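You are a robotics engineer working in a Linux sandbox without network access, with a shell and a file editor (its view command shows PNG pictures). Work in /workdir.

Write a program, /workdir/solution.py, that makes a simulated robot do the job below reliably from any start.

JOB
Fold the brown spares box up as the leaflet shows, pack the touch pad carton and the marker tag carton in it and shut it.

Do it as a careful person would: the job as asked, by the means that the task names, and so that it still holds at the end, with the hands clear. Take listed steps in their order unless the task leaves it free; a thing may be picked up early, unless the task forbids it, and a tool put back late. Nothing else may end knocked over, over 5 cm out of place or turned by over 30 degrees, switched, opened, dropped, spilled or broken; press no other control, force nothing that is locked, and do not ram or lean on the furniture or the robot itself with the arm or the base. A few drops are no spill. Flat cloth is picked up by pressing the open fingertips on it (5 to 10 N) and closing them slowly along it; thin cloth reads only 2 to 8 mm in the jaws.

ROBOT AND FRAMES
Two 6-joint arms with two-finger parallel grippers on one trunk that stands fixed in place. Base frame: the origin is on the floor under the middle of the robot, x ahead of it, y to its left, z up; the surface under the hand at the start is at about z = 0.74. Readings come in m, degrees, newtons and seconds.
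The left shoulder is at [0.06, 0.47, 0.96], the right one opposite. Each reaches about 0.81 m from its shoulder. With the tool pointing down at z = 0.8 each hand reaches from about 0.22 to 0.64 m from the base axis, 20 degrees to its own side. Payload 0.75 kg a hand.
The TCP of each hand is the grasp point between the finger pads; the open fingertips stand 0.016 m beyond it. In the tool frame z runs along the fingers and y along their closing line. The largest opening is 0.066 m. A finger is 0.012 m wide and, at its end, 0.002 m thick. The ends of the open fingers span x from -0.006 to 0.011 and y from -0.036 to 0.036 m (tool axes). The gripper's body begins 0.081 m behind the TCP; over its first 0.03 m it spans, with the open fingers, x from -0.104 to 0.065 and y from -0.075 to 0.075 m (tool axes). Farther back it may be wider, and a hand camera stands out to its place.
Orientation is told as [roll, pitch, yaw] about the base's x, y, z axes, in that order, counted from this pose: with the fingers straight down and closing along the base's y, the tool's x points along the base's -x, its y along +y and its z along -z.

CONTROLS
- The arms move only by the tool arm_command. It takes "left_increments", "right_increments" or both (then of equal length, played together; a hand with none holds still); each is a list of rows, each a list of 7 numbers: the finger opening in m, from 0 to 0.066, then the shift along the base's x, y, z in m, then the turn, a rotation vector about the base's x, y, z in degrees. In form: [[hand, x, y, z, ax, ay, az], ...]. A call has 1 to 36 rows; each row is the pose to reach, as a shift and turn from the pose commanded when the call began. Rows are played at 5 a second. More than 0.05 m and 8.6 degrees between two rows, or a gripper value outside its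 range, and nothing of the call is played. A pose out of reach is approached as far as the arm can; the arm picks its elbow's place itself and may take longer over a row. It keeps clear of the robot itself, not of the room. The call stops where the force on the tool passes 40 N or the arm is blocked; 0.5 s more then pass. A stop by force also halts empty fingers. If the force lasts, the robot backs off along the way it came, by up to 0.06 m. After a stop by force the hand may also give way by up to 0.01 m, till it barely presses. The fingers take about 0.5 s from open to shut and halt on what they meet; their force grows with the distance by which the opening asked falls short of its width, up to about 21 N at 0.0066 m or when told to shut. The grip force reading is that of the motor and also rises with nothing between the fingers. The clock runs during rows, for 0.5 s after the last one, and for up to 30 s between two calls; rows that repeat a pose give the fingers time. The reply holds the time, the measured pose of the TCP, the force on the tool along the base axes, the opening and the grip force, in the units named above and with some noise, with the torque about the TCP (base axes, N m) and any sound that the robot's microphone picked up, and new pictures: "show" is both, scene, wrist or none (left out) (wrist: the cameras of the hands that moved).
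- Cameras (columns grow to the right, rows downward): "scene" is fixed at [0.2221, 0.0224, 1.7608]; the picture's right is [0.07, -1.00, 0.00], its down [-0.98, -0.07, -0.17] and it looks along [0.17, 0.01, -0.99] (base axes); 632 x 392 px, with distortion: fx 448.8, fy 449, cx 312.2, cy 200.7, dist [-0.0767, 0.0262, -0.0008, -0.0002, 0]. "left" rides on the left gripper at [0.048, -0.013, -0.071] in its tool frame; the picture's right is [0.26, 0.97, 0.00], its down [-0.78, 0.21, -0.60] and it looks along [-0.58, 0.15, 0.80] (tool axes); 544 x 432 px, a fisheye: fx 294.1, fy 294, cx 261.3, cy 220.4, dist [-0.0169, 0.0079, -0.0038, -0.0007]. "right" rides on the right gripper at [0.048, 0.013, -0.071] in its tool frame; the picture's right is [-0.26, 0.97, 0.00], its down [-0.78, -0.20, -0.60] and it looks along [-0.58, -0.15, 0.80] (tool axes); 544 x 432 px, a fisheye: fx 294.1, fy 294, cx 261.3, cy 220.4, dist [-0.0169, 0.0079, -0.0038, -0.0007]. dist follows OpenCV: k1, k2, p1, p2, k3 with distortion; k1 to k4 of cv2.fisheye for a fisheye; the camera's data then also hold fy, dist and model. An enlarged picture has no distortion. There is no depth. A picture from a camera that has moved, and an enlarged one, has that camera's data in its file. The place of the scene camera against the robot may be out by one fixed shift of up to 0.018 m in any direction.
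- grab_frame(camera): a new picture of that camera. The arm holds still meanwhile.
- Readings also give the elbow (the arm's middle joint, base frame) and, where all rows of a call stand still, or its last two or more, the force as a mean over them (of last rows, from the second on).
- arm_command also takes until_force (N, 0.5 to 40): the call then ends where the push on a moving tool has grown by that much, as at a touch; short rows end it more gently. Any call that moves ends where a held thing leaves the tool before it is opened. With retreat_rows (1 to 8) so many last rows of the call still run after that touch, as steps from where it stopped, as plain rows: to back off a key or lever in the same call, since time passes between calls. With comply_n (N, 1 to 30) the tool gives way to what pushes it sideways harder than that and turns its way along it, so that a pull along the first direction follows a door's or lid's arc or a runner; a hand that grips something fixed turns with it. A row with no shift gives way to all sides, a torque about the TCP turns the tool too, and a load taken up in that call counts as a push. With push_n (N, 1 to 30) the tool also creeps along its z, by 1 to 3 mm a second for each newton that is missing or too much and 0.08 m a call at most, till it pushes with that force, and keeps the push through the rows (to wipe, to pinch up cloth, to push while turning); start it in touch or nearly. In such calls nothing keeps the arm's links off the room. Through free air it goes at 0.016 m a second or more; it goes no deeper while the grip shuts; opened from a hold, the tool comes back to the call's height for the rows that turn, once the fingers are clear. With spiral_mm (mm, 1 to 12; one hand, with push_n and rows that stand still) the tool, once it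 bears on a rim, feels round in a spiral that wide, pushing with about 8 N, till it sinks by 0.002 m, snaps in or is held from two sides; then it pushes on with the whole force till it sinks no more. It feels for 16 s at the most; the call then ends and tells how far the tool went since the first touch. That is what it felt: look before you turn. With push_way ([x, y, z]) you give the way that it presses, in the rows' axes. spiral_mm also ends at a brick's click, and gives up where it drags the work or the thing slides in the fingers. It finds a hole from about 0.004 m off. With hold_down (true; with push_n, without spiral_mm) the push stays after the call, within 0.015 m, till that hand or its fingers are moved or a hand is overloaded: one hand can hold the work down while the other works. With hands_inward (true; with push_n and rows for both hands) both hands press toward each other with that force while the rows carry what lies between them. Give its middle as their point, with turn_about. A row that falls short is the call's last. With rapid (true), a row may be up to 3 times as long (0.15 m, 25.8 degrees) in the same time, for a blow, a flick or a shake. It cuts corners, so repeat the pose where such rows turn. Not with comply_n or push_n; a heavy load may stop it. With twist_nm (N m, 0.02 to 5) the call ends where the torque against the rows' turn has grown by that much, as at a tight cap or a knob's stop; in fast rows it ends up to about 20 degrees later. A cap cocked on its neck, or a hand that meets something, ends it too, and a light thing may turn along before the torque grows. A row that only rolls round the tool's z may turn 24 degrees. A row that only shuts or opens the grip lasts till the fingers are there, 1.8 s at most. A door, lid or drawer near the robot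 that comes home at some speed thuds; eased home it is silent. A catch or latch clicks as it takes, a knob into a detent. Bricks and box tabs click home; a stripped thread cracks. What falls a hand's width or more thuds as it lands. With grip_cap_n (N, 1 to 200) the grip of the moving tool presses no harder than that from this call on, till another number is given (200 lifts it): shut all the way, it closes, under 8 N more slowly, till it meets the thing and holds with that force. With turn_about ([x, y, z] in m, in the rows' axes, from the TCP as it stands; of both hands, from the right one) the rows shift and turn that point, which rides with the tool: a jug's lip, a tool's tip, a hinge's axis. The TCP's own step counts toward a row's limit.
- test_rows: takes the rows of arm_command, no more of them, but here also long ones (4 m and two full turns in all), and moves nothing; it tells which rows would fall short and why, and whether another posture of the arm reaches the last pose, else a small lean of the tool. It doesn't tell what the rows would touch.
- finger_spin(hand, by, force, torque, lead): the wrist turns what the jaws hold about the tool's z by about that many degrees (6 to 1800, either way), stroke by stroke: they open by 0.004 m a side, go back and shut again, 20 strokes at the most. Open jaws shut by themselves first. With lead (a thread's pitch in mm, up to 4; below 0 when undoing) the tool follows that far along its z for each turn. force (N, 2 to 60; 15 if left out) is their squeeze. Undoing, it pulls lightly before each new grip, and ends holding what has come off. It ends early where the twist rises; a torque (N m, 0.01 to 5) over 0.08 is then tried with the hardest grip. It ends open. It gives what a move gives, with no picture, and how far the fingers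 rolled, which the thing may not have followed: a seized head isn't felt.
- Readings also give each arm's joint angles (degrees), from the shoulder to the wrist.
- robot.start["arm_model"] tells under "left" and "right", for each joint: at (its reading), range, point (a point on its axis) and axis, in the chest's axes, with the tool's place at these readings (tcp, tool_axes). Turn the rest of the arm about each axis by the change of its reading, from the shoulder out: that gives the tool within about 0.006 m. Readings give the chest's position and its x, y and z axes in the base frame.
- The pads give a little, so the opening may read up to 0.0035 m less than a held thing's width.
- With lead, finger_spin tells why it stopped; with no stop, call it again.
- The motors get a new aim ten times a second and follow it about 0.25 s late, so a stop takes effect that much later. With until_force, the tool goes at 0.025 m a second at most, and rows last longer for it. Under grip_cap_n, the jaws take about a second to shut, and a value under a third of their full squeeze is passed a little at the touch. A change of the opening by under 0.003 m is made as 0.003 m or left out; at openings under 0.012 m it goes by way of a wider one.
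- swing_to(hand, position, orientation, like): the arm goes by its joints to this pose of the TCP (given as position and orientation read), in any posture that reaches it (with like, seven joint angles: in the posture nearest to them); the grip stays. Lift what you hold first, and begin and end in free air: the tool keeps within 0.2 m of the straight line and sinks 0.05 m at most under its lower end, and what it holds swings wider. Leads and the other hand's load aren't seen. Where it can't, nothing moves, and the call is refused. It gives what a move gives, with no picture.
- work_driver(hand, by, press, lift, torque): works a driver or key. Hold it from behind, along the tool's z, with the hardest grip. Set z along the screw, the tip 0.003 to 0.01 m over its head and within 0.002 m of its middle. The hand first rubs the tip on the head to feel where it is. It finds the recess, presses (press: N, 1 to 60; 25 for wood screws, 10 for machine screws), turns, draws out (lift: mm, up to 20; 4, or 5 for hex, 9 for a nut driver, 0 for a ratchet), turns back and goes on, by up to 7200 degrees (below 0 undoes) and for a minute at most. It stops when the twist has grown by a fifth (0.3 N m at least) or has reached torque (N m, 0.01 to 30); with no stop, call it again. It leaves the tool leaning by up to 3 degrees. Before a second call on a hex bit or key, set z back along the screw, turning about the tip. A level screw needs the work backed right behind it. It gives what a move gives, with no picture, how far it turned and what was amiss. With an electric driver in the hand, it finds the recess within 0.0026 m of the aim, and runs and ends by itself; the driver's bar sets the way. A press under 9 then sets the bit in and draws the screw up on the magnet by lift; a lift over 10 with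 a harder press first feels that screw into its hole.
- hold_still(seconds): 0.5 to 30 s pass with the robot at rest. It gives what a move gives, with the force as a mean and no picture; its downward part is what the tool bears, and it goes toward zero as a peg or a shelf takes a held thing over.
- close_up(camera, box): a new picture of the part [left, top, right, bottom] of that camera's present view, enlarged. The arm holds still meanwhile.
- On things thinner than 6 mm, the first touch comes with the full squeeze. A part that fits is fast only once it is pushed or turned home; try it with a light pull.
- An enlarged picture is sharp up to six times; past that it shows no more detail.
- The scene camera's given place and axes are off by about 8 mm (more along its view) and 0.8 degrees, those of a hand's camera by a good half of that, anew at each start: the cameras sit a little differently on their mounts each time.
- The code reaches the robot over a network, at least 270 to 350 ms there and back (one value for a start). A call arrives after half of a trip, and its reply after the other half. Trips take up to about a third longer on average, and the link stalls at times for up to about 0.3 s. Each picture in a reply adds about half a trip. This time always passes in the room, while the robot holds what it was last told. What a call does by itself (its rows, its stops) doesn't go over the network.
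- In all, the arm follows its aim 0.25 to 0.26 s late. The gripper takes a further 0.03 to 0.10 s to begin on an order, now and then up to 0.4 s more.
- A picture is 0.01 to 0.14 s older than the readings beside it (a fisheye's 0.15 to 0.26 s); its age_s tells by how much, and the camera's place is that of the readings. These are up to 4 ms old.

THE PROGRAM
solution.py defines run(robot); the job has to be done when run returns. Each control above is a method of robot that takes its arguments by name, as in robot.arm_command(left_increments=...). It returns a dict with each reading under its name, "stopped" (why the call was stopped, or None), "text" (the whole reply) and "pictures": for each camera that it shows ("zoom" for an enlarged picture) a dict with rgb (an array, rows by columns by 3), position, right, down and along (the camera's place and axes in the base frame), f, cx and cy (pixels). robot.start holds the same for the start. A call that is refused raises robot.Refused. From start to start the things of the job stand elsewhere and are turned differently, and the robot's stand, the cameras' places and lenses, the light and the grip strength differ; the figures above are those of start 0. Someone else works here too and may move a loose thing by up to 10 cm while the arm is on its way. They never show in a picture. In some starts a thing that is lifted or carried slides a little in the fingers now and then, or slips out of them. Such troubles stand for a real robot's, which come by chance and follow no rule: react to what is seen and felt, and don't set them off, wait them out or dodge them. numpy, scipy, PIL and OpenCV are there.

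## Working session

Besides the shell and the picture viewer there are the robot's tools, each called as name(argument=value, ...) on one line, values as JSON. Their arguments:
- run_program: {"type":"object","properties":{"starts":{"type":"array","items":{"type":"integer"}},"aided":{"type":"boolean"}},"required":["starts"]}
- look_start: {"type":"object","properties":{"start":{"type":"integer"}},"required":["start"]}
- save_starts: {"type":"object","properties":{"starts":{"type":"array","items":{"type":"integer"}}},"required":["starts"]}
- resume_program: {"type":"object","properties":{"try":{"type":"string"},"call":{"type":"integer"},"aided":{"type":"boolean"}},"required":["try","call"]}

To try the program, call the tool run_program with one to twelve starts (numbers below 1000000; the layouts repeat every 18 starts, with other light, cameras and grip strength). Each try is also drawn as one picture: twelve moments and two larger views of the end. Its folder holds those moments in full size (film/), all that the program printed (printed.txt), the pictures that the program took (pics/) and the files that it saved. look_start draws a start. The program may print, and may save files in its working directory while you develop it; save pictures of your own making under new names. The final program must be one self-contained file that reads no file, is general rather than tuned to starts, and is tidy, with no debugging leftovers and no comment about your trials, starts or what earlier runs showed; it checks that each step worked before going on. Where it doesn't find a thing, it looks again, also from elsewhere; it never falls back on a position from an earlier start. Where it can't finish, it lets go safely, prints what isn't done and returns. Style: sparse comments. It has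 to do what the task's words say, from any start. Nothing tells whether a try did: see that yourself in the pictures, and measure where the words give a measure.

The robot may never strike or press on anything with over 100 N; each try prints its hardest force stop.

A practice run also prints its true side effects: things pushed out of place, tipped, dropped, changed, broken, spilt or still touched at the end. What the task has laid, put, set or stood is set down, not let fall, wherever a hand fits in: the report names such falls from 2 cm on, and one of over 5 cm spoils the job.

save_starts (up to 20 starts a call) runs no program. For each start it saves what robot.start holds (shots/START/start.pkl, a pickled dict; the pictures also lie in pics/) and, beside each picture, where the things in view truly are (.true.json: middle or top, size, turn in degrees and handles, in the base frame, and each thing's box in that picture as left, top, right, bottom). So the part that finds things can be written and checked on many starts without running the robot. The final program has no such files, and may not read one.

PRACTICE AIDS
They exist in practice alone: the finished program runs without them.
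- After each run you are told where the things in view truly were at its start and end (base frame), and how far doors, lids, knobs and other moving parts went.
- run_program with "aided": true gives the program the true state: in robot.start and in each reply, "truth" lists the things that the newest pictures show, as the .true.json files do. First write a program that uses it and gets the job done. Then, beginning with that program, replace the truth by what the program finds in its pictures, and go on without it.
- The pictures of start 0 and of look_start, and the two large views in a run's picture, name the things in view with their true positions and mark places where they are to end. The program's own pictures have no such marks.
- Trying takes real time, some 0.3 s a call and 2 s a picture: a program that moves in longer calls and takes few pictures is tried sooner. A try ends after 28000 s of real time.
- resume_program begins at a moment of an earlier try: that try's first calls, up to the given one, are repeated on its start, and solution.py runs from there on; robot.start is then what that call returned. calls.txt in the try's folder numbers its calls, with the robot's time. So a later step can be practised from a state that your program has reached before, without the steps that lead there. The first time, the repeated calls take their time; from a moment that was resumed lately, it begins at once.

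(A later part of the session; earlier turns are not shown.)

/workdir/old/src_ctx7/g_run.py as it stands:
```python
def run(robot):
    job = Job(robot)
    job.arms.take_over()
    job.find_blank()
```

```bash
cd /workdir; sed -n 290,370p src/f_job.py; cat src/g_run.py
```

```text
    def roll_front(self):
        """Lifts the front wall, rolls the inner wall over the ears and squeezes it home."""
        def hold(z, opening, tilt=0, **how):
            tilted = self.box * Pose((0, 91.6, 0), rot(x=-tilt))
            return tilted.way((-86.5, -56.6, z), rot(x=-14) @ ACROSS, opening, **how)

        def fork(y, z, lean, opening, finger=1, **how):
            return self.box.way((0, y, z), rot(x=lean) @ DOWN, opening, finger, **how)

        def lift(angle, out=0, **how):
            """A finger behind the far end of the wall or, where that is rolled over already, behind its foot."""
            poses, lean = panels(Pose(), {**curl, 'front wall': angle}), np.interp(angle, (20, 85), (52, 45))
            how.update(depth=-out, force=(0, 2 * sin(angle), 2 * cos(angle)), gradual=True)
            if sum(curl.values()) > 60:
                return fork(*poses['front wall'].world((0, -123, 0))[1:], lean, 66, -1, **how)
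            return fork(*poses['inner wall'].world((0, -181.6, 0))[1:], lean, np.interp(angle, (45, 85), (0, 46)), **how)

        def roll(angle):
            top, lean = np.interp(angle, (0, 45, 76, 114), (0, 34, 64, 98)), np.interp(angle, (60, 90, 130), (45, 33, 13))
            onward, force = vec(cos(angle), -sin(angle)), np.interp(angle, (0, 45, 110), (1.5, 3, 5))
            y, z = vec(-91.6, 49.6) + 6.9 * vec(sin(top), cos(top)) + 39 * vec(sin(angle), cos(angle)) - 1.5 * onward
            opening = np.clip((y + 93) / cos(lean), 46 * (angle < 80), 64)
            return fork(y, z, lean, opening, force=(0, max(force * onward[0], 1), force * onward[1]), step=6, gradual=True)

        def astride(y, z, opening, press=0, lean=0, **how):
            return self.box.way((0, y, z), rot(x=lean) @ DOWN, opening, force=(0, 0, -press), **how)

        start, curl = self.folds['front wall'], {name: self.folds[name] for name in FRONT[1:]}
        self.arms.heard = ''
        if start < 25:
            curl = {}
            self.approach({'left': [hold(110, 36, free=True), hold(70, 36)], 'right': [fork(-222, 110, 52, 0, free=True)]})
            self.go({'left': [hold(10, 36, step=10), hold(10, 0, wait=4)] + [hold(10, 0, tilt) for tilt in (4, 8, 12, 16)]})
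            self.go({'right': [fork(-222, 58, 52, 0), fork(-177, 27, 52, 0, step=10)]})
            self.go({'left': [hold(10, 0, tilt) for tilt in (12, 8, 4, 0)] + [hold(7, 0, force=(0, 0, -16))]})
        else:
            self.approach({'left': [hold(110, 36, free=True), hold(70, 36)], 'right': [lift(start - 8, 70).raised(20, free=True)]})
            self.go({'left': [hold(10, 36, step=10), hold(10, 0, wait=4), hold(7, 0, force=(0, 0, -16))]})
            self.go({'right': [lift(start - 8, 50), lift(start - 8, 20, step=8)]})
        self.go({'right': [lift(angle, step=8) for angle in np.linspace(max(start, 20), 84, 9)]})
        self.go({'right': [roll(angle) for angle in (15, 30, 45, 60, 75, 90, 105, 120, 130) if angle > min(sum(curl.values()), 100)]})
        self.go({'right': [astride(-75, 16, 34, 6, step=3, gradual=True), astride(-77.5, 11, 29, 6, step=3, gradual=True, wait=1)]})
        for _ in range(6):
            # Rocking the hand lifts the inner wall, whose tabs drag on the floor.
            self.go({'right': [astride(-87, 11, 0, 2, -6, step=3, turn=2, wait=3), astride(-88, 11, 0, 0, 1, turn=1.2, wait=2)]})
            if self.arms.gap('right') < 12:
                break
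        for squeeze, press in ((13, 24), (10, 26)):
            if self.arms.heard.count('click') < 2:
                self.go({'right': [astride(-88, 9, 0, 12), astride(-88, 4, 0, press, step=2, wait=3), astride(-88, 7, 0)]}, cap=squeeze)
        self.go({'right': [astride(-88, 7, 40, wait=3), astride(-88, 100, 40)]})
        self.go({'left': [hold(9, 0), hold(9, 30, wait=2), hold(90, 30)]})
        self.folds.update(zip(FRONT, (90, 83, 96)))

    def seat_front(self):
        """Presses the rolled wall down, so that its tabs click into the floor."""
        def top(z, press=0, **how):
            return self.box.way((0, -81, z), rot(x=12) @ pointing((0, 0, -1), (1, 0, 0)), 50, force=(0, 0, -press), **how)

        self.approach({'right': [top(110, free=True)]})
        self.go({'right': [top(62, wait=1), top(52, 8, step=4, wait=2), top(52, 16, wait=2), top(56), top(110)]})

    def hold_front(self, z, opening, tilt=0, **how):
        return (self.box * Pose((0, -93, 0), rot(x=tilt))).way((0, 4.8, z), DOWN, opening, **how)

    def pull_home(self):
        self.go({'right': [self.hold_front(12, 44, step=10), self.hold_front(12, 0, wait=4)]})
        self.box = self.home
        self.go({'right': [self.hold_front(12, 0, step=6)]})

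    def release_front(self):
        self.go({'right': [self.hold_front(11, 0), self.hold_front(11, 40, wait=2), self.hold_front(100, 40)]})

    def raise_back(self):
        """Tips the box so that a finger gets under the lid, and swings lid and back wall upright."""
        def under(y, z, push=0, **how):
            return self.box.way((np.interp(y, (200, 330), (0, -25)), y, z), rot(x=-58) @ DOWN, 0, force=(0, -push, 0), **how)

        def arc(angle, **how):
            radius = np.interp(angle, (13, 35, 50, 70, 86), (232, 222, 200, 170, 140))
# The order of work

@dataclass
class Step:
    """An action that is repeated till nothing is lacking; after its last try, the slack may be."""
    name: str
    act: Callable
    lacking: Callable
    worked: tuple = ()
    slack: float = 0
    tries: int = 6


def plan(job):
    def bend(name, act, angle, slack, *others, **how):
        return Step(f'folding the {name}', act, lambda: angle - job.folds[name], (name, *others), slack, **how)

    return [
        Step('sliding the blank within reach', job.move_home, lambda: job.astray() - 9, slack=12, tries=8),
        *(bend(f'{flank} side', partial(job.fold_side, sx), 82, 8, f'{flank} front ear', f'{flank} back ear', tries=10)
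          for sx, flank in FLANK.items()),
        *(bend(f'{FLANK[sx]} {END[sy]} ear', partial(job.fold_ear, sx, sy), 82 + 4 * sy, 8, tries=5) for sx in FLANK for sy in END),
        Step('locking the front wall', job.fold_front, lambda: max(job.front_lacking(), 2 - job.arms.heard.count('click')),
             ('front wall',), slack=2, tries=8),
        bend('back wall', job.raise_back, 25, 5),
        *(bend(f'{flank} wing', partial(job.fold_wing, sx), 80, 6, 'back wall') for sx, flank in FLANK.items()),
        bend('flap', job.fold_flap, 46, 10, 'back wall'),
        Step('packing the cartons', job.pack, lambda: len(job.unpacked()), tries=12),
        Step('shutting the lid', job.close_lid, lambda: job.gape() - 3, ('back wall', 'flap', 'far wing', 'near wing'), 3, 14),
    ]


def attempt(job, act):
    """Returns whether an action ran to its end; if not, the hands let go."""
    try:
        act()
        return True
    except Trouble as trouble:
        print(f'Looking again, since {trouble}.')
        job.let_go()
        return False


def carry_out(job, step):
    smooth = True
    for _ in range(step.tries):
        if step.lacking() <= 0:
            return
        displaced = job.astray() > (28 if smooth else 14) and job.gape() > NEARLY_SHUT
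        smooth = attempt(job, job.move_home if displaced else step.act)
        job.survey(step.worked)
    if step.lacking() > step.slack:
        raise Trouble(f'{step.name} did not succeed')


def run(robot):
    job = Job(robot)
    todo = plan(job)
    try:
        if not any(attempt(job, job.find_blank) and job.box for _ in range(4)):
            raise Trouble('the flat blank was not found')
        while todo:
            carry_out(job, todo[0])
            todo.pop(0)
        print('The box is folded, packed and shut.')
    except (Trouble, robot.Refused) as trouble:
        print(f'Stopping, since {trouble}. Not done: {", ".join(step.name for step in todo)}.')
        with suppress(Trouble):
            job.let_go()
```

```bash
cd /workdir; cat src/a_geom.py src/b_arms.py
```

```text
"""Fold the spares box up, pack the two cartons in it and shut it.

Lengths are in mm and angles in degrees, except in what goes to or comes from the robot.
Box frame: origin under the middle of the floor, Y toward the lid, Z up, X away from the robot.
"""
import re
from collections import Counter
from contextlib import suppress
from dataclasses import dataclass, replace
from functools import partial
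from itertools import product
from typing import Callable

import cv2
import numpy as np
from scipy.ndimage import map_coordinates
from scipy.optimize import brentq, least_squares
from scipy.spatial import ConvexHull
from scipy.spatial.transform import Rotation

TABLE = 740.0
HANDS = {'left': 1, 'right': -1}
DOWN = np.diag([-1.0, 1.0, -1.0])


class Trouble(Exception):
    """A step cannot go on as planned."""


# Geometry

def vec(*values):
    return np.array(values, float)


def norm(v):
    return float(np.linalg.norm(v))


def sin(angle):
    return np.sin(np.radians(angle))


def cos(angle):
    return np.cos(np.radians(angle))


def heading(v):
    return float(np.degrees(np.arctan2(v[1], v[0])))


def wrap(angle, period=360):
    return (angle + period / 2) % period - period / 2


def rot(x=0.0, y=0.0, z=0.0):
    return cv2.Rodrigues(np.radians(vec(x, y, z)))[0]


def rotvec(R):
    return Rotation.from_matrix(R).as_rotvec(degrees=True)


def pointing(along, closing):
    """Tool orientation with the fingers along one direction and closing along another."""
    z = vec(*along) / norm(along)
    y = vec(*closing) - z * (z @ closing)
    y /= norm(y)
    return np.column_stack([np.cross(y, z), y, z])


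def leaning(to_x, to_y, yaw=0):
    """Tool orientation with the gripper's body leaning toward +x and +y."""
    slope = np.tan(np.radians(vec(-to_y, to_x, 0)))
    tilt = np.degrees(np.arctan(norm(slope))) / max(norm(slope), 1e-9)
    return rot(*slope * tilt) @ rot(z=yaw) @ DOWN


class Pose:
    def __init__(self, p=(0, 0, 0), R=np.eye(3)):
        self.p, self.R = vec(*p), R

    @staticmethod
    def on_table(x, y, yaw):
        return Pose((x, y, TABLE), rot(z=yaw))

    def __mul__(self, other):
        return Pose(self.p + self.R @ other.p, self.R @ other.R)

    def inverse(self):
        return Pose(-self.p @ self.R, self.R.T)

    def turned(self, yaw):
        return self * Pose(R=rot(z=yaw))

    def nudged(self, change):
        return self * Pose(change[:3], rot(*change[3:]))

    def world(self, points):
        return self.p + np.asarray(points, float) @ self.R.T

    def local(self, points):
        return (points - self.p) @ self.R

    def way(self, point, R, opening, finger=0, gap=None, across=2.5, depth=0, force=(0, 0, 0), **how):
        """Waypoint in this frame for the tip of finger +1 or -1, or for the middle of both tips."""
        spot = vec(across, finger * (opening if gap is None else gap) / 2, 16 - depth)
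        return Way(self.world(point), self.R @ R, opening, spot, self.R @ force, **how)


def slid(pose, change):
    return pose * Pose((change[0], change[1], 0), rot(z=change[2]))


@dataclass
class Way:
    """A spot of the tool is to reach a point, bearing on the work with the given force."""
    point: np.ndarray
    R: np.ndarray
    opening: float
    spot: np.ndarray
    force: np.ndarray
    step: float = 20
    turn: float = 5
    wait: int = 0
    gradual: bool = False
    free: bool = False

    def tool(self):
        return Pose(self.point - self.R @ self.spot, self.R)

    def raised(self, height, **how):
        return replace(Way(self.point + vec(0, 0, height), self.R, self.opening, self.spot, np.zeros(3)), **how)


BASE = Pose.on_table(0, 0, 0)


# Arms

UPPER_ARM, FOREARM, WRIST_TO_TCP = vec(59.55, 0, 300), 300.0, 199.7
GRAVITY_SAG = vec(0, 0.15, 0.15, 0.2, 0.25, 0)
COMPLIANCE = vec(0.6, 0.22, 0.15, 0.5, 0.42, 1.5)
LOAD_FRICTION = vec(0, 0.105, 0.1, 0, 0, 0)
IDLE_FRICTION = vec(0.1, 0, 0, 0.12, 0.17, 0.12)


def shoulder(hand):
    return vec(60, 470 * HANDS[hand], 960)


def links(hand, q):
    """Pose of the link that follows each joint."""
    side = HANDS[hand]
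    turns = rot(z=-side * q[0]), rot(y=q[1]), rot(y=q[2]), rot(z=-side * q[3]), rot(y=q[4]), rot(z=-side * q[5])
    shifts = shoulder(hand), (0, 0, 0), UPPER_ARM, (0, 0, FOREARM), (0, 0, 0), (0, 0, 0)
    chain = [Pose()]
    for shift, turn in zip(shifts, turns):
        chain.append(chain[-1] * Pose(shift, turn))
    return chain[1:]


def tool_pose(hand, q):
    return links(hand, q)[-1] * Pose((0, 0, WRIST_TO_TCP))


def stand(hand, error):
    return Pose(shoulder(hand)).nudged(np.r_[error[6:11], 0]) * Pose(-shoulder(hand))


def true_tool(hand, q, error):
    """An arm's error holds six joint offsets, the shift and tilt of its stand and the shift of its fingers."""
    return stand(hand, error) * tool_pose(hand, q + error[:6]) * Pose(error[11:])


def joints(hand, tool):
    """Joint angles that give a tool pose, or None where it is out of reach."""
    side, upper = HANDS[hand], norm(UPPER_ARM)
    wrist = tool.world((0, 0, -WRIST_TO_TCP)) - shoulder(hand)
    cosine = (wrist @ wrist - upper ** 2 - FOREARM ** 2) / (2 * upper * FOREARM)
    if abs(cosine) > 1.002:
        return None
    bend, crank, yaw = np.degrees(np.arccos(np.clip(cosine, -1, 1))), heading(UPPER_ARM[[2, 0]]), heading(wrist)
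    pitch = heading((wrist[2], norm(wrist[:2]))) - heading((upper + FOREARM * cos(bend), FOREARM * sin(bend)))
    M = (rot(z=yaw) @ rot(y=pitch + bend)).T @ tool.R
    return vec(-side * yaw, pitch - crank, bend + crank, -side * heading(M[:2, 2]),
               heading((M[2, 2], norm(M[:2, 2]))), -side * heading((-M[2, 0], M[2, 1])))


def margin(hand, way):
    """How many degrees a waypoint keeps from the joints' limits and from a straight wrist."""
    q = joints(hand, way.tool())
    if q is None:
        return -99
    return min(64 - q[1], 150 - q[2], (165 - abs(q[3])) / 2, q[4] - 18, 118 - q[4], (165 - abs(q[5])) / 2)


def lag(hand, q, moving, spot=np.zeros(3), force=np.zeros(3)):
    """By how much the soft joints miss their aim, from weight, friction and a force on the work."""
    chain = links(hand, q)
    origins = np.array([link.p for link in chain])
    axes = np.array([link.R[:, 1] if j in (1, 2, 4) else -HANDS[hand] * link.R[:, 2] for j, link in enumerate(chain)])

    def torque(point, load, count=6):
        return (np.cross(point - origins, load) * axes).sum(1) * (np.arange(6) < count) / 1000

    masses = ((0.8, (origins[0] + origins[2]) / 2, 2), (0.75, (origins[2] + origins[3]) / 2, 3),
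              (0.85, chain[-1].world((-12, 0, 90)), 6))
    weight = sum(torque(middle, (0, 0, -9.81 * mass), count) for mass, middle, count in masses)
    work = torque(chain[-1].world(spot + vec(0, 0, WRIST_TO_TCP)), force)
    return weight * GRAVITY_SAG - work * COMPLIANCE - moving * (abs(weight - work) * LOAD_FRICTION + IDLE_FRICTION)


def between(start, end, part):
    return Pose(start.p + (end.p - start.p) * part, rot(*rotvec(end.R @ start.R.T) * part) @ start.R)


def leg_rows(hand, start, end):
    """Number of rows that a leg between two waypoints needs."""
    first, last = joints(hand, start.tool()), joints(hand, end.tool())
    if last is None:
        raise Trouble(f'a pose is out of the {hand} arm\'s reach')
    distance = norm(end.point - start.tool().world(end.spot))
    if end.free:
        return max(abs(last - first).max() / 7, distance / 35)
    return max(distance / end.step, norm(rotvec(end.R @ start.R.T)) / end.turn)


def leg_point(hand, start, end, part):
    """The waypoint part of the way along a leg: by the joints through free air, else straight."""
    if end.free:
        q = joints(hand, start.tool()) * (1 - part) + joints(hand, end.tool()) * part
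        at = tool_pose(hand, q) * Pose(end.spot)
    else:
        at = between(start.tool() * Pose(end.spot), Pose(end.point, end.R), part)
    opening = start.opening + (end.opening - start.opening) * part if end.gradual else end.opening
    return Way(at.p, at.R, opening, end.spot, start.force + (end.force - start.force) * part)


class Arms:
    """Moves the fingertips along waypoints, making up for the arms' errors, sag and friction."""

    def __init__(self, robot):
        self.robot, self.reply = robot, robot.start
        self.error = {hand: np.zeros(14) for hand in HANDS}
        self.moving = {hand: np.zeros(6) for hand in HANDS}
        self.sent = {hand: self.reading(hand) for hand in HANDS}
        self.goal = {hand: self.here(hand) for hand in HANDS}
        self.asked = {}
        self.heard, self.unsure = '', True

    def reading(self, hand):
        turn = Rotation.from_euler('xyz', self.reply[hand + '_orientation'], degrees=True)
        return Pose(vec(*self.reply[hand + '_position']) * 1000, turn.as_matrix() @ DOWN)

    def tool(self, hand):
        return true_tool(hand, joints(hand, self.reading(hand)), self.error[hand])

    def gap(self, hand):
        return self.reply[hand + '_opening'] * 1000

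    def tip(self, hand, finger=0, across=2.5):
        return self.tool(hand).world((across, finger * self.gap(hand) / 2, 16))

    def here(self, hand):
        return self.tool(hand).way((0, 0, 0), np.eye(3), self.gap(hand), across=0, depth=16)

    def take_over(self):
        """Gives each arm, in free air, a known commanded pose, since rows count from that."""
        for hand in HANDS:
            q = joints(hand, self.reading(hand)) + vec(0, -2, 1, 0, 0, 0)
            aim = tool_pose(hand, q - lag(hand, q, 0))
            angles = Rotation.from_matrix(aim.R @ DOWN).as_euler('xyz', degrees=True)
            self.reply = self.robot.swing_to(hand=hand, position=(aim.p / 1000).tolist(), orientation=angles.tolist(),
                                             like=np.insert(q, 2, 0).tolist())
            self.sent[hand], self.asked[hand], self.goal[hand] = aim, (aim, self.gap(hand)), self.here(hand)
        self.unsure = False

    def dwell(self, seconds):
        self.reply = self.robot.hold_still(seconds=seconds)

    def path(self, ways):
        """Rows of waypoints for the hands, which pass their given waypoints together."""
        rows, starts = [], dict(self.goal)
        for i in range(max(map(len, ways.values()))):
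            ends = {hand: own[min(i, len(own) - 1)] for hand, own in ways.items()}
            count = max(1, int(np.ceil(max(leg_rows(hand, starts[hand], end) for hand, end in ends.items()))))
            rows += [{hand: leg_point(hand, starts[hand], end, (k + 1) / count) for hand, end in ends.items()}
                     for k in range(count)]
            rows += rows[-1:] * max(end.wait for end in ends.values())
            starts.update(ends)
        return rows

    def aims(self, path):
        """What to command so that the tools truly follow a path."""
        rows, last = [], {hand: joints(hand, self.reading(hand)) for hand in path[0]}
        for ways in path:
            rows.append({})
            for hand, way in ways.items():
                error = self.error[hand]
                q = joints(hand, stand(hand, error).inverse() * way.tool() * Pose(-error[11:]))
                if q is None or q[1] > 69.5:
                    raise Trouble(f'a pose is out of the {hand} arm\'s reach')
                q -= error[:6]
                moved = abs(q - last[hand]) > 0.06
                self.moving[hand] = np.where(moved, np.sign(q - last[hand]), self.moving[hand])
                last[hand] = np.where(moved, q, last[hand])
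                aim = tool_pose(hand, q - lag(hand, q, self.moving[hand], way.spot, way.force))
                rows[-1][hand] = aim, float(np.clip(way.opening, 0, 66))
        return rows

    def within_limits(self, rows):
        """Splits the rows that are too long for the robot."""
        short, starts = [], dict(self.sent)
        for row in rows:
            count = int(np.ceil(max(max(norm(aim.p - starts[hand].p) / 48, norm(rotvec(aim.R @ starts[hand].R.T)) / 8.4, 1)
                                    for hand, (aim, _) in row.items())))
            short += [{hand: (between(starts[hand], aim, (k + 1) / count), opening) for hand, (aim, opening) in row.items()}
                      for k in range(count)]
            starts = {hand: aim for hand, (aim, _) in row.items()}
        return short

    def play(self, rows, **options):
        for hand in rows[0]:
            start = self.sent[hand]
            options[hand + '_increments'] = [
                [opening / 1000, *((aim.p - start.p) / 1000).tolist(), *rotvec(aim.R @ start.R.T).tolist()]
                for aim, opening in (row[hand] for row in rows)]
        try:
            self.reply = self.robot.arm_command(**options)
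        except self.robot.Refused as refusal:
            raise Trouble(f'a move was refused: {refusal}') from refusal
        self.heard += ' '.join(re.findall('heard:(.*)', self.reply['text']))
        self.asked.update(rows[-1])
        self.sent.update({hand: aim for hand, (aim, _) in rows[-1].items()})
        stop = self.reply['stopped'] or 'out of reach' in self.reply['text'] and 'an arm fell short of its aim'
        if stop:
            self.unsure = True
            for hand in HANDS:
                # A stop resets the command of both arms, so that they stay where they are.
                q = joints(hand, self.reading(hand))
                self.sent[hand] = tool_pose(hand, q - lag(hand, q, 0.3))
        return stop

    def go(self, ways, cap=None, show=False, carrying=False):
        """Runs the hands through their waypoints; cap limits the squeeze, show asks for their pictures."""
        todo = self.aims(self.path(ways))
        options = {'grip_cap_n': cap} if cap else {}
        while todo:
            todo = self.within_limits(todo)
            size = int(np.ceil(len(todo) / np.ceil(len(todo) / 36)))
            rows, todo = todo[:size], todo[size:]
            stop = self.play(rows, **options, **({'show': 'wrist'} if show and not todo else {}))
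            if not stop:
                continue
            row = re.search(r'row (\d+)', stop)
            if carrying or 'left the tool' not in stop or not row:
                self.goal.update({hand: self.here(hand) for hand in HANDS})
                raise Trouble(stop)
            todo = [{**self.asked, **aims} for aims in rows[max(int(row[1]) - 1, 0):] + todo]
        self.goal.update({hand: own[-1] for hand, own in ways.items()})
        self.unsure |= show and any(norm(self.tool(hand).p - self.goal[hand].tool().p) > 12 for hand in ways)
```

```bash
cd /workdir; cat src/c_model.py src/e_eyes.py; cat dbg.py m.py
```

```text
# Shapes

class Slab:
    """A convex flat piece of a part, with samples along the edges of both its faces."""

    def __init__(self, part, corners, thickness=3):
        corners = np.array(corners, float)
        self.part, self.planes, samples = part, [(0, 0, 1, thickness), (0, 0, -1, 0)], []
        for start, end in zip(corners, np.roll(corners, -1, 0)):
            length = norm(end - start)
            along = (end - start) / length
            out = vec(along[1], -along[0])
            out *= np.sign(out @ (start - corners.mean(0)))
            self.planes.append((*out, 0, out @ start))
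            count = int((length - 4) / 5)
            for k in range(count):
                point = start + along * (2 + (length - 4) * (k + 0.5) / count)
                samples += [((*point, z), (*along, 0), (*out, 0), (0, 0, up)) for z, up in ((0, -1), (thickness, 1))]
        self.planes = np.array(self.planes, float)
        self.points, self.along, self.out, self.face = np.array(samples, float).transpose(1, 0, 2)

    def entry(self, eye, targets):
        """At what part of the way to each target the slab is met (infinite if never), and whether on a cut edge."""
        rate = self.planes[:, :3] @ (targets - eye).T + 1e-12
        at = (self.planes[:, 3] - self.planes[:, :3] @ eye)[:, None] / rate
        inward = np.where(rate < 0, at, 0)
        first, last = inward.max(0), np.where(rate > 0, at, np.inf).min(0)
        return np.where(first < last, first, np.inf), inward[:2].max(0) < first


def render(slabs, poses, eye, targets, behind=(np.inf, 0)):
    """Depth and label of the face that is met first on the way to each target; label 0 for none."""
    depth, label = behind
    for slab in slabs:
        near, on_edge = slab.entry(poses[slab.part].local(eye), poses[slab.part].local(targets))
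        depth, label = np.minimum(near, depth), np.where(near < depth, 2 * list(poses).index(slab.part) + 1 + on_edge, label)
    return depth, label


def mirrored(half):
    return half + [(-x, y) for x, y in half[::-1]]


FLANK = {1: 'far', -1: 'near'}
END = {1: 'back', -1: 'front'}
FRONT = 'front wall', 'wall top', 'inner wall'

# Panel: the panel that it hangs on, a point of their crease, and the way it extends from there.
CREASES = {
    'front wall': ('floor', (0, -91.6), (0, -1)),
    'wall top': ('front wall', (0, -139.6), (0, -1)),
    'inner wall': ('wall top', (0, -146.5), (0, -1)),
    'back wall': ('floor', (0, 91.6), (0, 1)),
    'lid': ('back wall', (0, 139.7), (0, 1)),
    'flap': ('lid', (0, 312.8), (0, 1)),
    **{f'{flank} side': ('floor', (86.5 * sx, 0), (sx, 0)) for sx, flank in FLANK.items()},
    **{f'{flank} wing': ('lid', (81.8 * sx, 0), (sx, 0)) for sx, flank in FLANK.items()},
    **{f'{flank} {end} ear': (f'{flank} side', (0, 88.2 * sy), (0, sy)) for flank in FLANK.values() for sy, end in END.items()},
}
MIDDLE_PANELS = {
    'floor': [(86.5, -91.6), (86.5, 91.6)],
    'front wall': [(88, -139.6), (88, -91.6)],
    'wall top': [(84, -146.5), (84, -139.6)],
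    'inner wall': [(81, -193), (83.5, -146.5)],
    'back wall': [(86.7, 91.6), (86.7, 139.7)],
    'lid': [(82.5, 139.7), (82.5, 312.8)],
    'flap': [(77, 312.8), (66, 352.3)],
}
FLANK_PANELS = {
    '{} side': [(86.5, -88.2), (134.8, -88.2), (134.8, 88.2), (86.5, 88.2)],
    '{} front ear': [(90, -88.2), (90, -148.5), (122.5, -148.5), (133, -130), (133, -88.2)],
    '{} back ear': [(90, 88.2), (133, 88.2), (133, 124), (122.5, 143), (90, 143)],
    '{} wing': [(81.8, 146), (88, 147), (95.5, 150.5), (110.6, 167.5), (122, 189), (122, 290.6), (81.8, 305.7)],
    'inner wall': [(30, -193), (33, -196), (62, -196), (65, -193)],
}
BOX_SLABS = [Slab(name, mirrored(half)) for name, half in MIDDLE_PANELS.items()] + [
    Slab(name.format(flank), [(x * sx, y) for x, y in corners])
    for name, corners in FLANK_PANELS.items() for sx, flank in FLANK.items()]


def hanging_on(creases):
    """The slabs that move with these creases."""
    moved = set(creases)
    for name, (parent, _, _) in CREASES.items():
        if parent in moved:
            moved.add(name)
    return [slab for slab in BOX_SLABS if slab.part in moved]


def outline(slabs, poses):
    return np.vstack([poses[slab.part].world(slab.points) for slab in slabs])


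def panels(floor, folds):
    """Pose of each panel, given the floor's pose and the angles of the creases."""
    poses = {'floor': floor}
    for name, (parent, (x, y), (dx, dy)) in CREASES.items():
        angle, crease = folds.get(name, 0), vec(x, y, 1.5)
        turn = rot(dy * angle, -dx * angle)
        poses[name] = poses[parent] * Pose(crease - turn @ crease, turn)
    return poses


@dataclass
class Carton:
    """Size, and colour as the step in warmth and green from the table's."""
    name: str
    width: float
    length: float
    height: float
    hue: tuple


CARD_HUE, WHITE_HUE = (0.8, 0.0), (0.28, 0.0)
CARTONS = (Carton('touch pad carton', 52, 115, 19, (-0.4, 0.35)), Carton('marker tag carton', 50, 100, 18, (1.9, 0.0)))


# Looking

# TCP, lean toward x and y, and yaw of the left hand's views of the flat blank; the right hand's are mirrored.
CALIBRATION_VIEWS = (
    ((340, 200, 140), 10, 0, -90), ((440, 290, 160), 0, 35, -60), ((470, 130, 120), 0, 40, -90),
    ((400, 130, 110), -35, 0, 0), ((330, 170, 220), 0, 10, 0), ((420, 130, 110), 20, 10, 60),
    ((440, 250, 180), -30, 40, 115), ((420, 250, 130), 15, 30, 140),
)
ARM_SPREAD = vec(1, 1, 1, 2, 2, 3, 3, 3, 3, 0.3, 0.3, 1, 1, 1)
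MOUNT_SPREAD = vec(3, 3, 3, 0.5, 0.5, 0.5)
SCENE_SPREAD = vec(12, 12, 12, 0.8, 0.8, 0.8)
FINGER_CORNERS = np.array([(8.5, -33.1, 16), (8.5, 33.1, 16)])


def finger_corners(pictures):
    """Pixels of the open fingertips' inner corners, which stay dark in all pictures of a hand."""
    first, corners = pictures[0], []
    light = np.exp(np.max([picture.light for picture in pictures], axis=0))
    for inward, guess in zip((0.4, -0.4), first.project(FINGER_CORNERS, first.seat)):
        window = guess + np.dstack(np.meshgrid(*[np.arange(-32, 32, 0.25)] * 2))
        level = sample(light, window)
        dark = window[level < np.percentile(level, 5) * 0.55 + np.percentile(level, 70) * 0.45]
        corners.append(dark[np.argmax(dark @ (inward, -1))])
    return np.array(corners)


class Eyes:
    """Takes pictures and knows where the cameras truly are."""

    def __init__(self, robot, arms):
        self.robot, self.arms = robot, arms
        self.mount = {camera: np.zeros(6) for camera in ('left', 'right', 'scene')}
        self.scene = self.develop('scene', robot.start['pictures']['scene'])

    @staticmethod
    def place(picture, error, mount):
        """True pose of a picture's camera, given the errors of its arm and of its mount."""
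        if picture.source == 'scene':
            return Pose(picture.given.p + mount[:3], rot(*mount[3:]) @ picture.given.R)
        return true_tool(picture.source, picture.joints, error) * picture.seat.nudged(mount)

    def develop(self, source, data):
        picture = Picture(data)
        picture.source = source
        if source in HANDS:
            picture.joints = joints(source, self.arms.reading(source))
            picture.seat = self.arms.reading(source).inverse() * picture.given
        return self.recall(picture)

    def recall(self, picture):
        picture.camera = self.place(picture, self.arms.error.get(picture.source), self.mount[picture.source])
        return picture

    def from_hands(self, ways, **options):
        """Moves the hands, lets them settle and returns their pictures."""
        self.arms.go({hand: [*own[:-1], replace(own[-1], wait=2)] for hand, own in ways.items()}, show=True, **options)
        return [self.develop(hand, self.arms.reply['pictures'][hand]) for hand in ways]

    def overview(self):
        self.arms.go({hand: [BASE.way((300, 500 * side, 260), leaning(0, 0, -10 * side), 66, free=True, wait=2)]
                      for hand, side in HANDS.items()}, cap=200)
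        return self.develop('scene', self.robot.grab_frame(camera='scene')['pictures']['scene'])

    def close_up(self, points):
        """Enlarged scene picture that holds the points."""
        pixels, size = self.recall(self.scene).project(points), vec(*self.scene.table.shape[::-1])
        corners = np.clip([pixels.min(0) - 12, pixels.max(0) + 12], 0, size - 1)
        reply = self.robot.close_up(camera='scene', box=[int(v) for v in corners.ravel()])
        return self.develop('scene', reply['pictures']['zoom'])

    def calibrate(self, blank):
        """Fits joint offsets and camera mounts to views of the flat blank; returns its pose, or None."""
        pictures = [self.close_up(blank.world([(x, y, 0) for x in (-135, 135) for y in (-196, 352)]))]
        for (x, y, z), to_x, to_y, yaw in CALIBRATION_VIEWS:
            pictures += self.from_hands({hand: [BASE.way((x, y * side, z), leaning(to_x, to_y * side, yaw * side), 66, free=True)]
                                         for hand, side in HANDS.items()})
        return self.adjust(blank, pictures)

    def adjust(self, blank, pictures):
        views = {hand: [picture for picture in pictures if picture.source == hand] for hand in HANDS}
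        corners = {hand: finger_corners(own) for hand, own in views.items()}

        def split(change):
            errors = dict(zip(HANDS, change[3:31].reshape(2, 14)))
            return slid(blank, change), errors, dict(zip(self.mount, change[31:].reshape(3, 6)))

        def predict(change):
            pose, errors, mounts = split(change)
            return [self.place(p, errors.get(p.source), mounts[p.source]) for p in pictures], panels(pose, {})

        def fingers(change):
            mounts = split(change)[2]
            return np.ravel([own[0].project(FINGER_CORNERS, own[0].seat.nudged(mounts[hand])) - corners[hand]
                             for hand, own in views.items()])

        spread = np.r_[20, 20, 2, ARM_SPREAD, ARM_SPREAD, MOUNT_SPREAD, MOUNT_SPREAD, SCENE_SPREAD]
        change, contours = fit_edges(pictures, BOX_SLABS, CARD_HUE, predict, spread, (60, 36, 18, 8, 4, 3), fingers)
        shifts = [abs(contour.shift[contour.found]) for contour in contours]
        if sum(len(shift) > 30 and np.median(shift) < 1.2 for shift in shifts) < 0.7 * len(pictures):
            return None
        pose, self.arms.error, self.mount = split(change)
        return pose




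# ---- development only ----
import pickle, os
np.set_printoptions(precision=1, suppress=True, linewidth=200)
SHORT={'left side':'near side','right side':'far side','left front ear':'near front ear','right front ear':'far front ear','left back ear':'near back ear','right back ear':'far back ear','front wall':'front wall','wall top':'wall top','inner wall':'inner wall','back wall':'back wall','lid':'lid','left lid wing':'near wing','right lid wing':'far wing','lid flap':'flap'}
ABBR={'near side':'Ns','far side':'Fs','near front ear':'NF','far front ear':'FF','near back ear':'NB','far back ear':'FB','front wall':'fw','wall top':'wt','inner wall':'iw','back wall':'bw','lid':'lid','near wing':'Nw','far wing':'Fw','flap':'fl'}
MID={'far side':(110.6,0),'near side':(-110.6,0),'far front ear':(110.6,-118),'near front ear':(-110.6,-118),'far back ear':(110,115.6),'near back ear':(-110,115.6),'front wall':(0,-115.6),'wall top':(0,-143),'inner wall':(0,-170),'back wall':(0,115.6),'lid':(0,226.2),'flap':(0,332.5)}
def true_state(truth,old={}):
    T={t['name']:t for t in truth or []}; b=T.get('brown spares box')
    if not b: return None,{}
    a={v:T['brown spares box '+k]['now'] for k,v in SHORT.items() if 'brown spares box '+k in T}; C={v:vec(*T['brown spares box '+k]['centre'])*1e3 for k,v in SHORT.items() if 'brown spares box '+k in T}
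    c0=vec(*b['centre'])*1e3
    if 'lid' in a and 'back wall' not in a:
        c=C['lid']-c0; v=complex(c@vec(-sin(b['yaw']),cos(b['yaw']),0)-91.6,c[2])/(48.1+86.5*np.exp(1j*np.radians(a['lid']))); a['back wall']=float(np.degrees(np.angle(v)))
    F=panels(Pose(),a); P=[vec(0,0)]; Q=[c0[:2]]
    def known(k): return k=='floor' or (k in a and known(CREASES[k][0]))
    for k in MID:
        if k in C and known(k): P.append(F[k].world((*MID[k],1.5))[:2]); Q.append(C[k][:2])
    P=np.array(P)@[1,1j]; Q=np.array(Q)@[1,1j]
    z=((Q-Q.mean())*np.conj(P-P.mean())).sum()+1e4*np.exp(1j*np.radians(b['yaw'])); z/=abs(z); c=Q.mean()-z*P.mean()
    return Pose.on_table(c.real,c.imag,np.degrees(np.angle(z))),a
def xyz(P): return vec(*P.p[:2],heading(P.R[:,0]))
def short(a): return ' '.join('%s=%.0f'%(ABBR[k],a[k]) for k in ABBR if abs(a.get(k,0))>1.5)
class Spy:
    def __init__(s,robot): s.r=robot; s.start=dict(robot.start,pictures={'scene':{**RESUME['scene'],'rgb':np.full((392,632,3),128,np.uint8)}}) if RESUME else robot.start; s.Refused=robot.Refused; s.n=RESUME['n'] if RESUME else 0; s.truth=robot.start.get('truth'); s.time=robot.start['time']; s.angles=dict(RESUME['job'][1]) if RESUME else {}; s.last={}
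    def __getattr__(s,k):
        def f(**kw):
            r=getattr(s.r,k)(**kw); s.n+=1; s.truth=r.get('truth') or s.truth; s.time=r.get('time',s.time)
            s.angles.update(true_state(r.get('truth'))[1])
            if TRACE and k!='close_up': trace(s,k,kw,r)
            if r.get('stopped'): print('  #%d STOP'%s.n,r['stopped'][:90])
            odd=[l for l in r['text'].split('\n') if l.strip() and not re.match(r'time|left_|right_|chest|heard|stop|pictures?:|\w+ joints allow',l)] if k in ('arm_command','swing_to') else []
            if odd: print('  #%d TEXT'%s.n,' | '.join(odd)[:500])
            if 'heard' in r['text']: print('  #%d'%s.n,re.findall('heard:.*',r['text']))
            return r
        return f
PICS=[]; STATES={}; TAG=['']
_develop=Eyes.develop
def develop(self,source,data):
    p=_develop(self,source,data)
    if not DRY and JOB[0]: PICS.append(dict(tag=TAG[0],n=self.robot.n,source=source,data={**data,'rgb':cv2.imencode('.png',data['rgb'])[1]},joints=getattr(p,'joints',None),camera=(p.camera.p,p.camera.R),truth=self.robot.truth,angles=dict(self.robot.angles),gauge=(GAUGE[0].p,GAUGE[0].R),belief=(((JOB[0].box or BASE).p,(JOB[0].box or BASE).R),dict(JOB[0].folds))))
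    return p
Eyes.develop=develop
DRY=False; RESUME=None; TRACE=True; JOB=[None]; GAUGE=[Pose()]; LINES=[]
def trace(s,k,kw,r):
    j=JOB[0]; P,a=true_state(r.get('truth'))
    if DRY or not j or not j.box: return
    B=GAUGE[0]*P if P else j.box; t='#%d t%.0f %s %s'%(s.n,s.time,TAG[0],xyz(B)); old=j.arms.reply; j.arms.reply=r
    for h in HANDS:
        if h+'_increments' in kw: t+=' %s%s o%.1f F%s'%(h[0].upper(),B.local(j.arms.tip(h)),j.arms.gap(h),np.round(vec(*r[h+'_contact_force'])@B.R).astype(int))
    j.arms.reply=old; b=[x for x in r['truth'] if x['name']=='brown spares box'][0] if P else {'tilt':0}
    LINES.append(t+(' tilt%.0f'%b['tilt'] if b['tilt']>0.8 else '')+' '+short({k:v for k,v in a.items() if abs(v-s.last.get(k,0))>1 and not s.last.update({k:v})}))
def pk(P): return P and (P.p,P.R)
def save_state(j,name):
    A=j.arms; STATES[name]=dict(n=j.eyes.robot.n,job=(pk(j.box),dict(j.folds),j.things,pk(j.home),j.off_table,dict(j.shortfall)),error=A.error,mount=j.eyes.mount,moving=dict(A.moving),gauge=pk(GAUGE[0]),
        sent={h:pk(P) for h,P in A.sent.items()},goal={h:vars(w) for h,w in A.goal.items()},heard=A.heard,scene={**j.eyes.scene.data,'rgb':None})
def load_state(j):
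    S=RESUME; A=j.arms; j.box,j.folds,j.things=Pose(*S['job'][0]),dict(S['job'][1]),S['job'][2]; A.error,j.eyes.mount,A.moving,A.heard=S['error'],S['mount'],S['moving'],S['heard']; GAUGE[0]=Pose(*S['gauge']); j.home=Pose(*S['job'][3]); j.off_table,j.shortfall=S['job'][4:6]
    A.sent={h:Pose(*v) for h,v in S['sent'].items()}; A.asked={h:(P,66) for h,P in A.sent.items()}; A.unsure=False; A.goal={h:Way(**v) for h,v in S['goal'].items()}
_run=run
VERBOSE=False
_survey=Job.survey; _carry=carry_out; _find=Job.find_blank; _attempt=attempt; _measure=measure_box
def measure_box(*a):
    r=_measure(*a)
    if r[2]<0.9: print('  fit %.2f'%r[2])
    return r
def survey(j,worked):
    name=TAG[0]; TAG[0]+='.'; _survey(j,worked); TAG[0]=name; R=j.eyes.robot; t='== %s #%d %s %s'%(name,R.n,xyz(j.box),short({k:j.folds[k] for k in worked+('lid',)*('back wall' in worked)+FRONT*('front wall' in worked)}))
    if R.truth and not DRY:
        d=xyz((GAUGE[0]*true_state(R.truth)[0]).inverse()*j.box); e={k:j.folds[k]-v for k,v in R.angles.items()}
        bad=('POSE%s'%d if abs(d*(1,1,3)).max()>2.2 else '')+' '.join('%s%+.0f'%(ABBR[k],v) for k,v in e.items() if abs(v)>(4 if k in worked else 9))
        if bad: t+=' ERR '+bad
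    LINES.append(t); SUMMARY.append(t)
def attempt(j,act):
    TAG[0]=getattr(act,'func',act).__name__+''.join('%+d'%v for v in getattr(act,'args',())); save_state(j,str(len(STATES))); STATES[str(len(STATES)-1)]['step']=STEP[0]; LINES.append('-- state %d'%(len(STATES)-1))
    n=j.eyes.robot.n; ok=_attempt(j,act)
    if not ok: print('  (in %s, state %d, #%d-%d)'%(TAG[0],len(STATES)-1,n,j.eyes.robot.n))
    return ok
def find_blank(j):
    TAG[0]='cal'
    if RESUME: load_state(j); j.survey(()) if 'pack' in RESUME['step'] else 0; return
    _find(j)
    if j.box and j.eyes.robot.truth and not DRY: GAUGE[0]=j.box*true_state(j.eyes.robot.truth)[0].inverse()
STEP=['']; SUMMARY=[]; COUNT=[]
def carry_out(j,step):
    if RESUME and not STEP[0] and step.name!=RESUME['step']: return
    if RESUME and RESUME['last'] and RESUME['last'] in STEP[0]: return
    STEP[0]=step.name; n=len(SUMMARY)
    try: _carry(j,step)
    finally: COUNT.append(len(SUMMARY)-n)
_init=Job.__init__
def init(j,robot): _init(j,robot); JOB[0]=j
Job.survey,Job.find_blank,Job.__init__=survey,find_blank,init
def run(robot):
    try: _run(Spy(robot))
    finally:
        print('tries',''.join(map(str,COUNT)),*[s for s in SUMMARY[:-1] if 'ERR' in s][:4],*SUMMARY[-1:],sep='\n')
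        if not DRY: pickle.dump(dict(pics=PICS,states=STATES),open('log.pkl','wb')); open('trace.txt','w').write('\n'.join(LINES))
```

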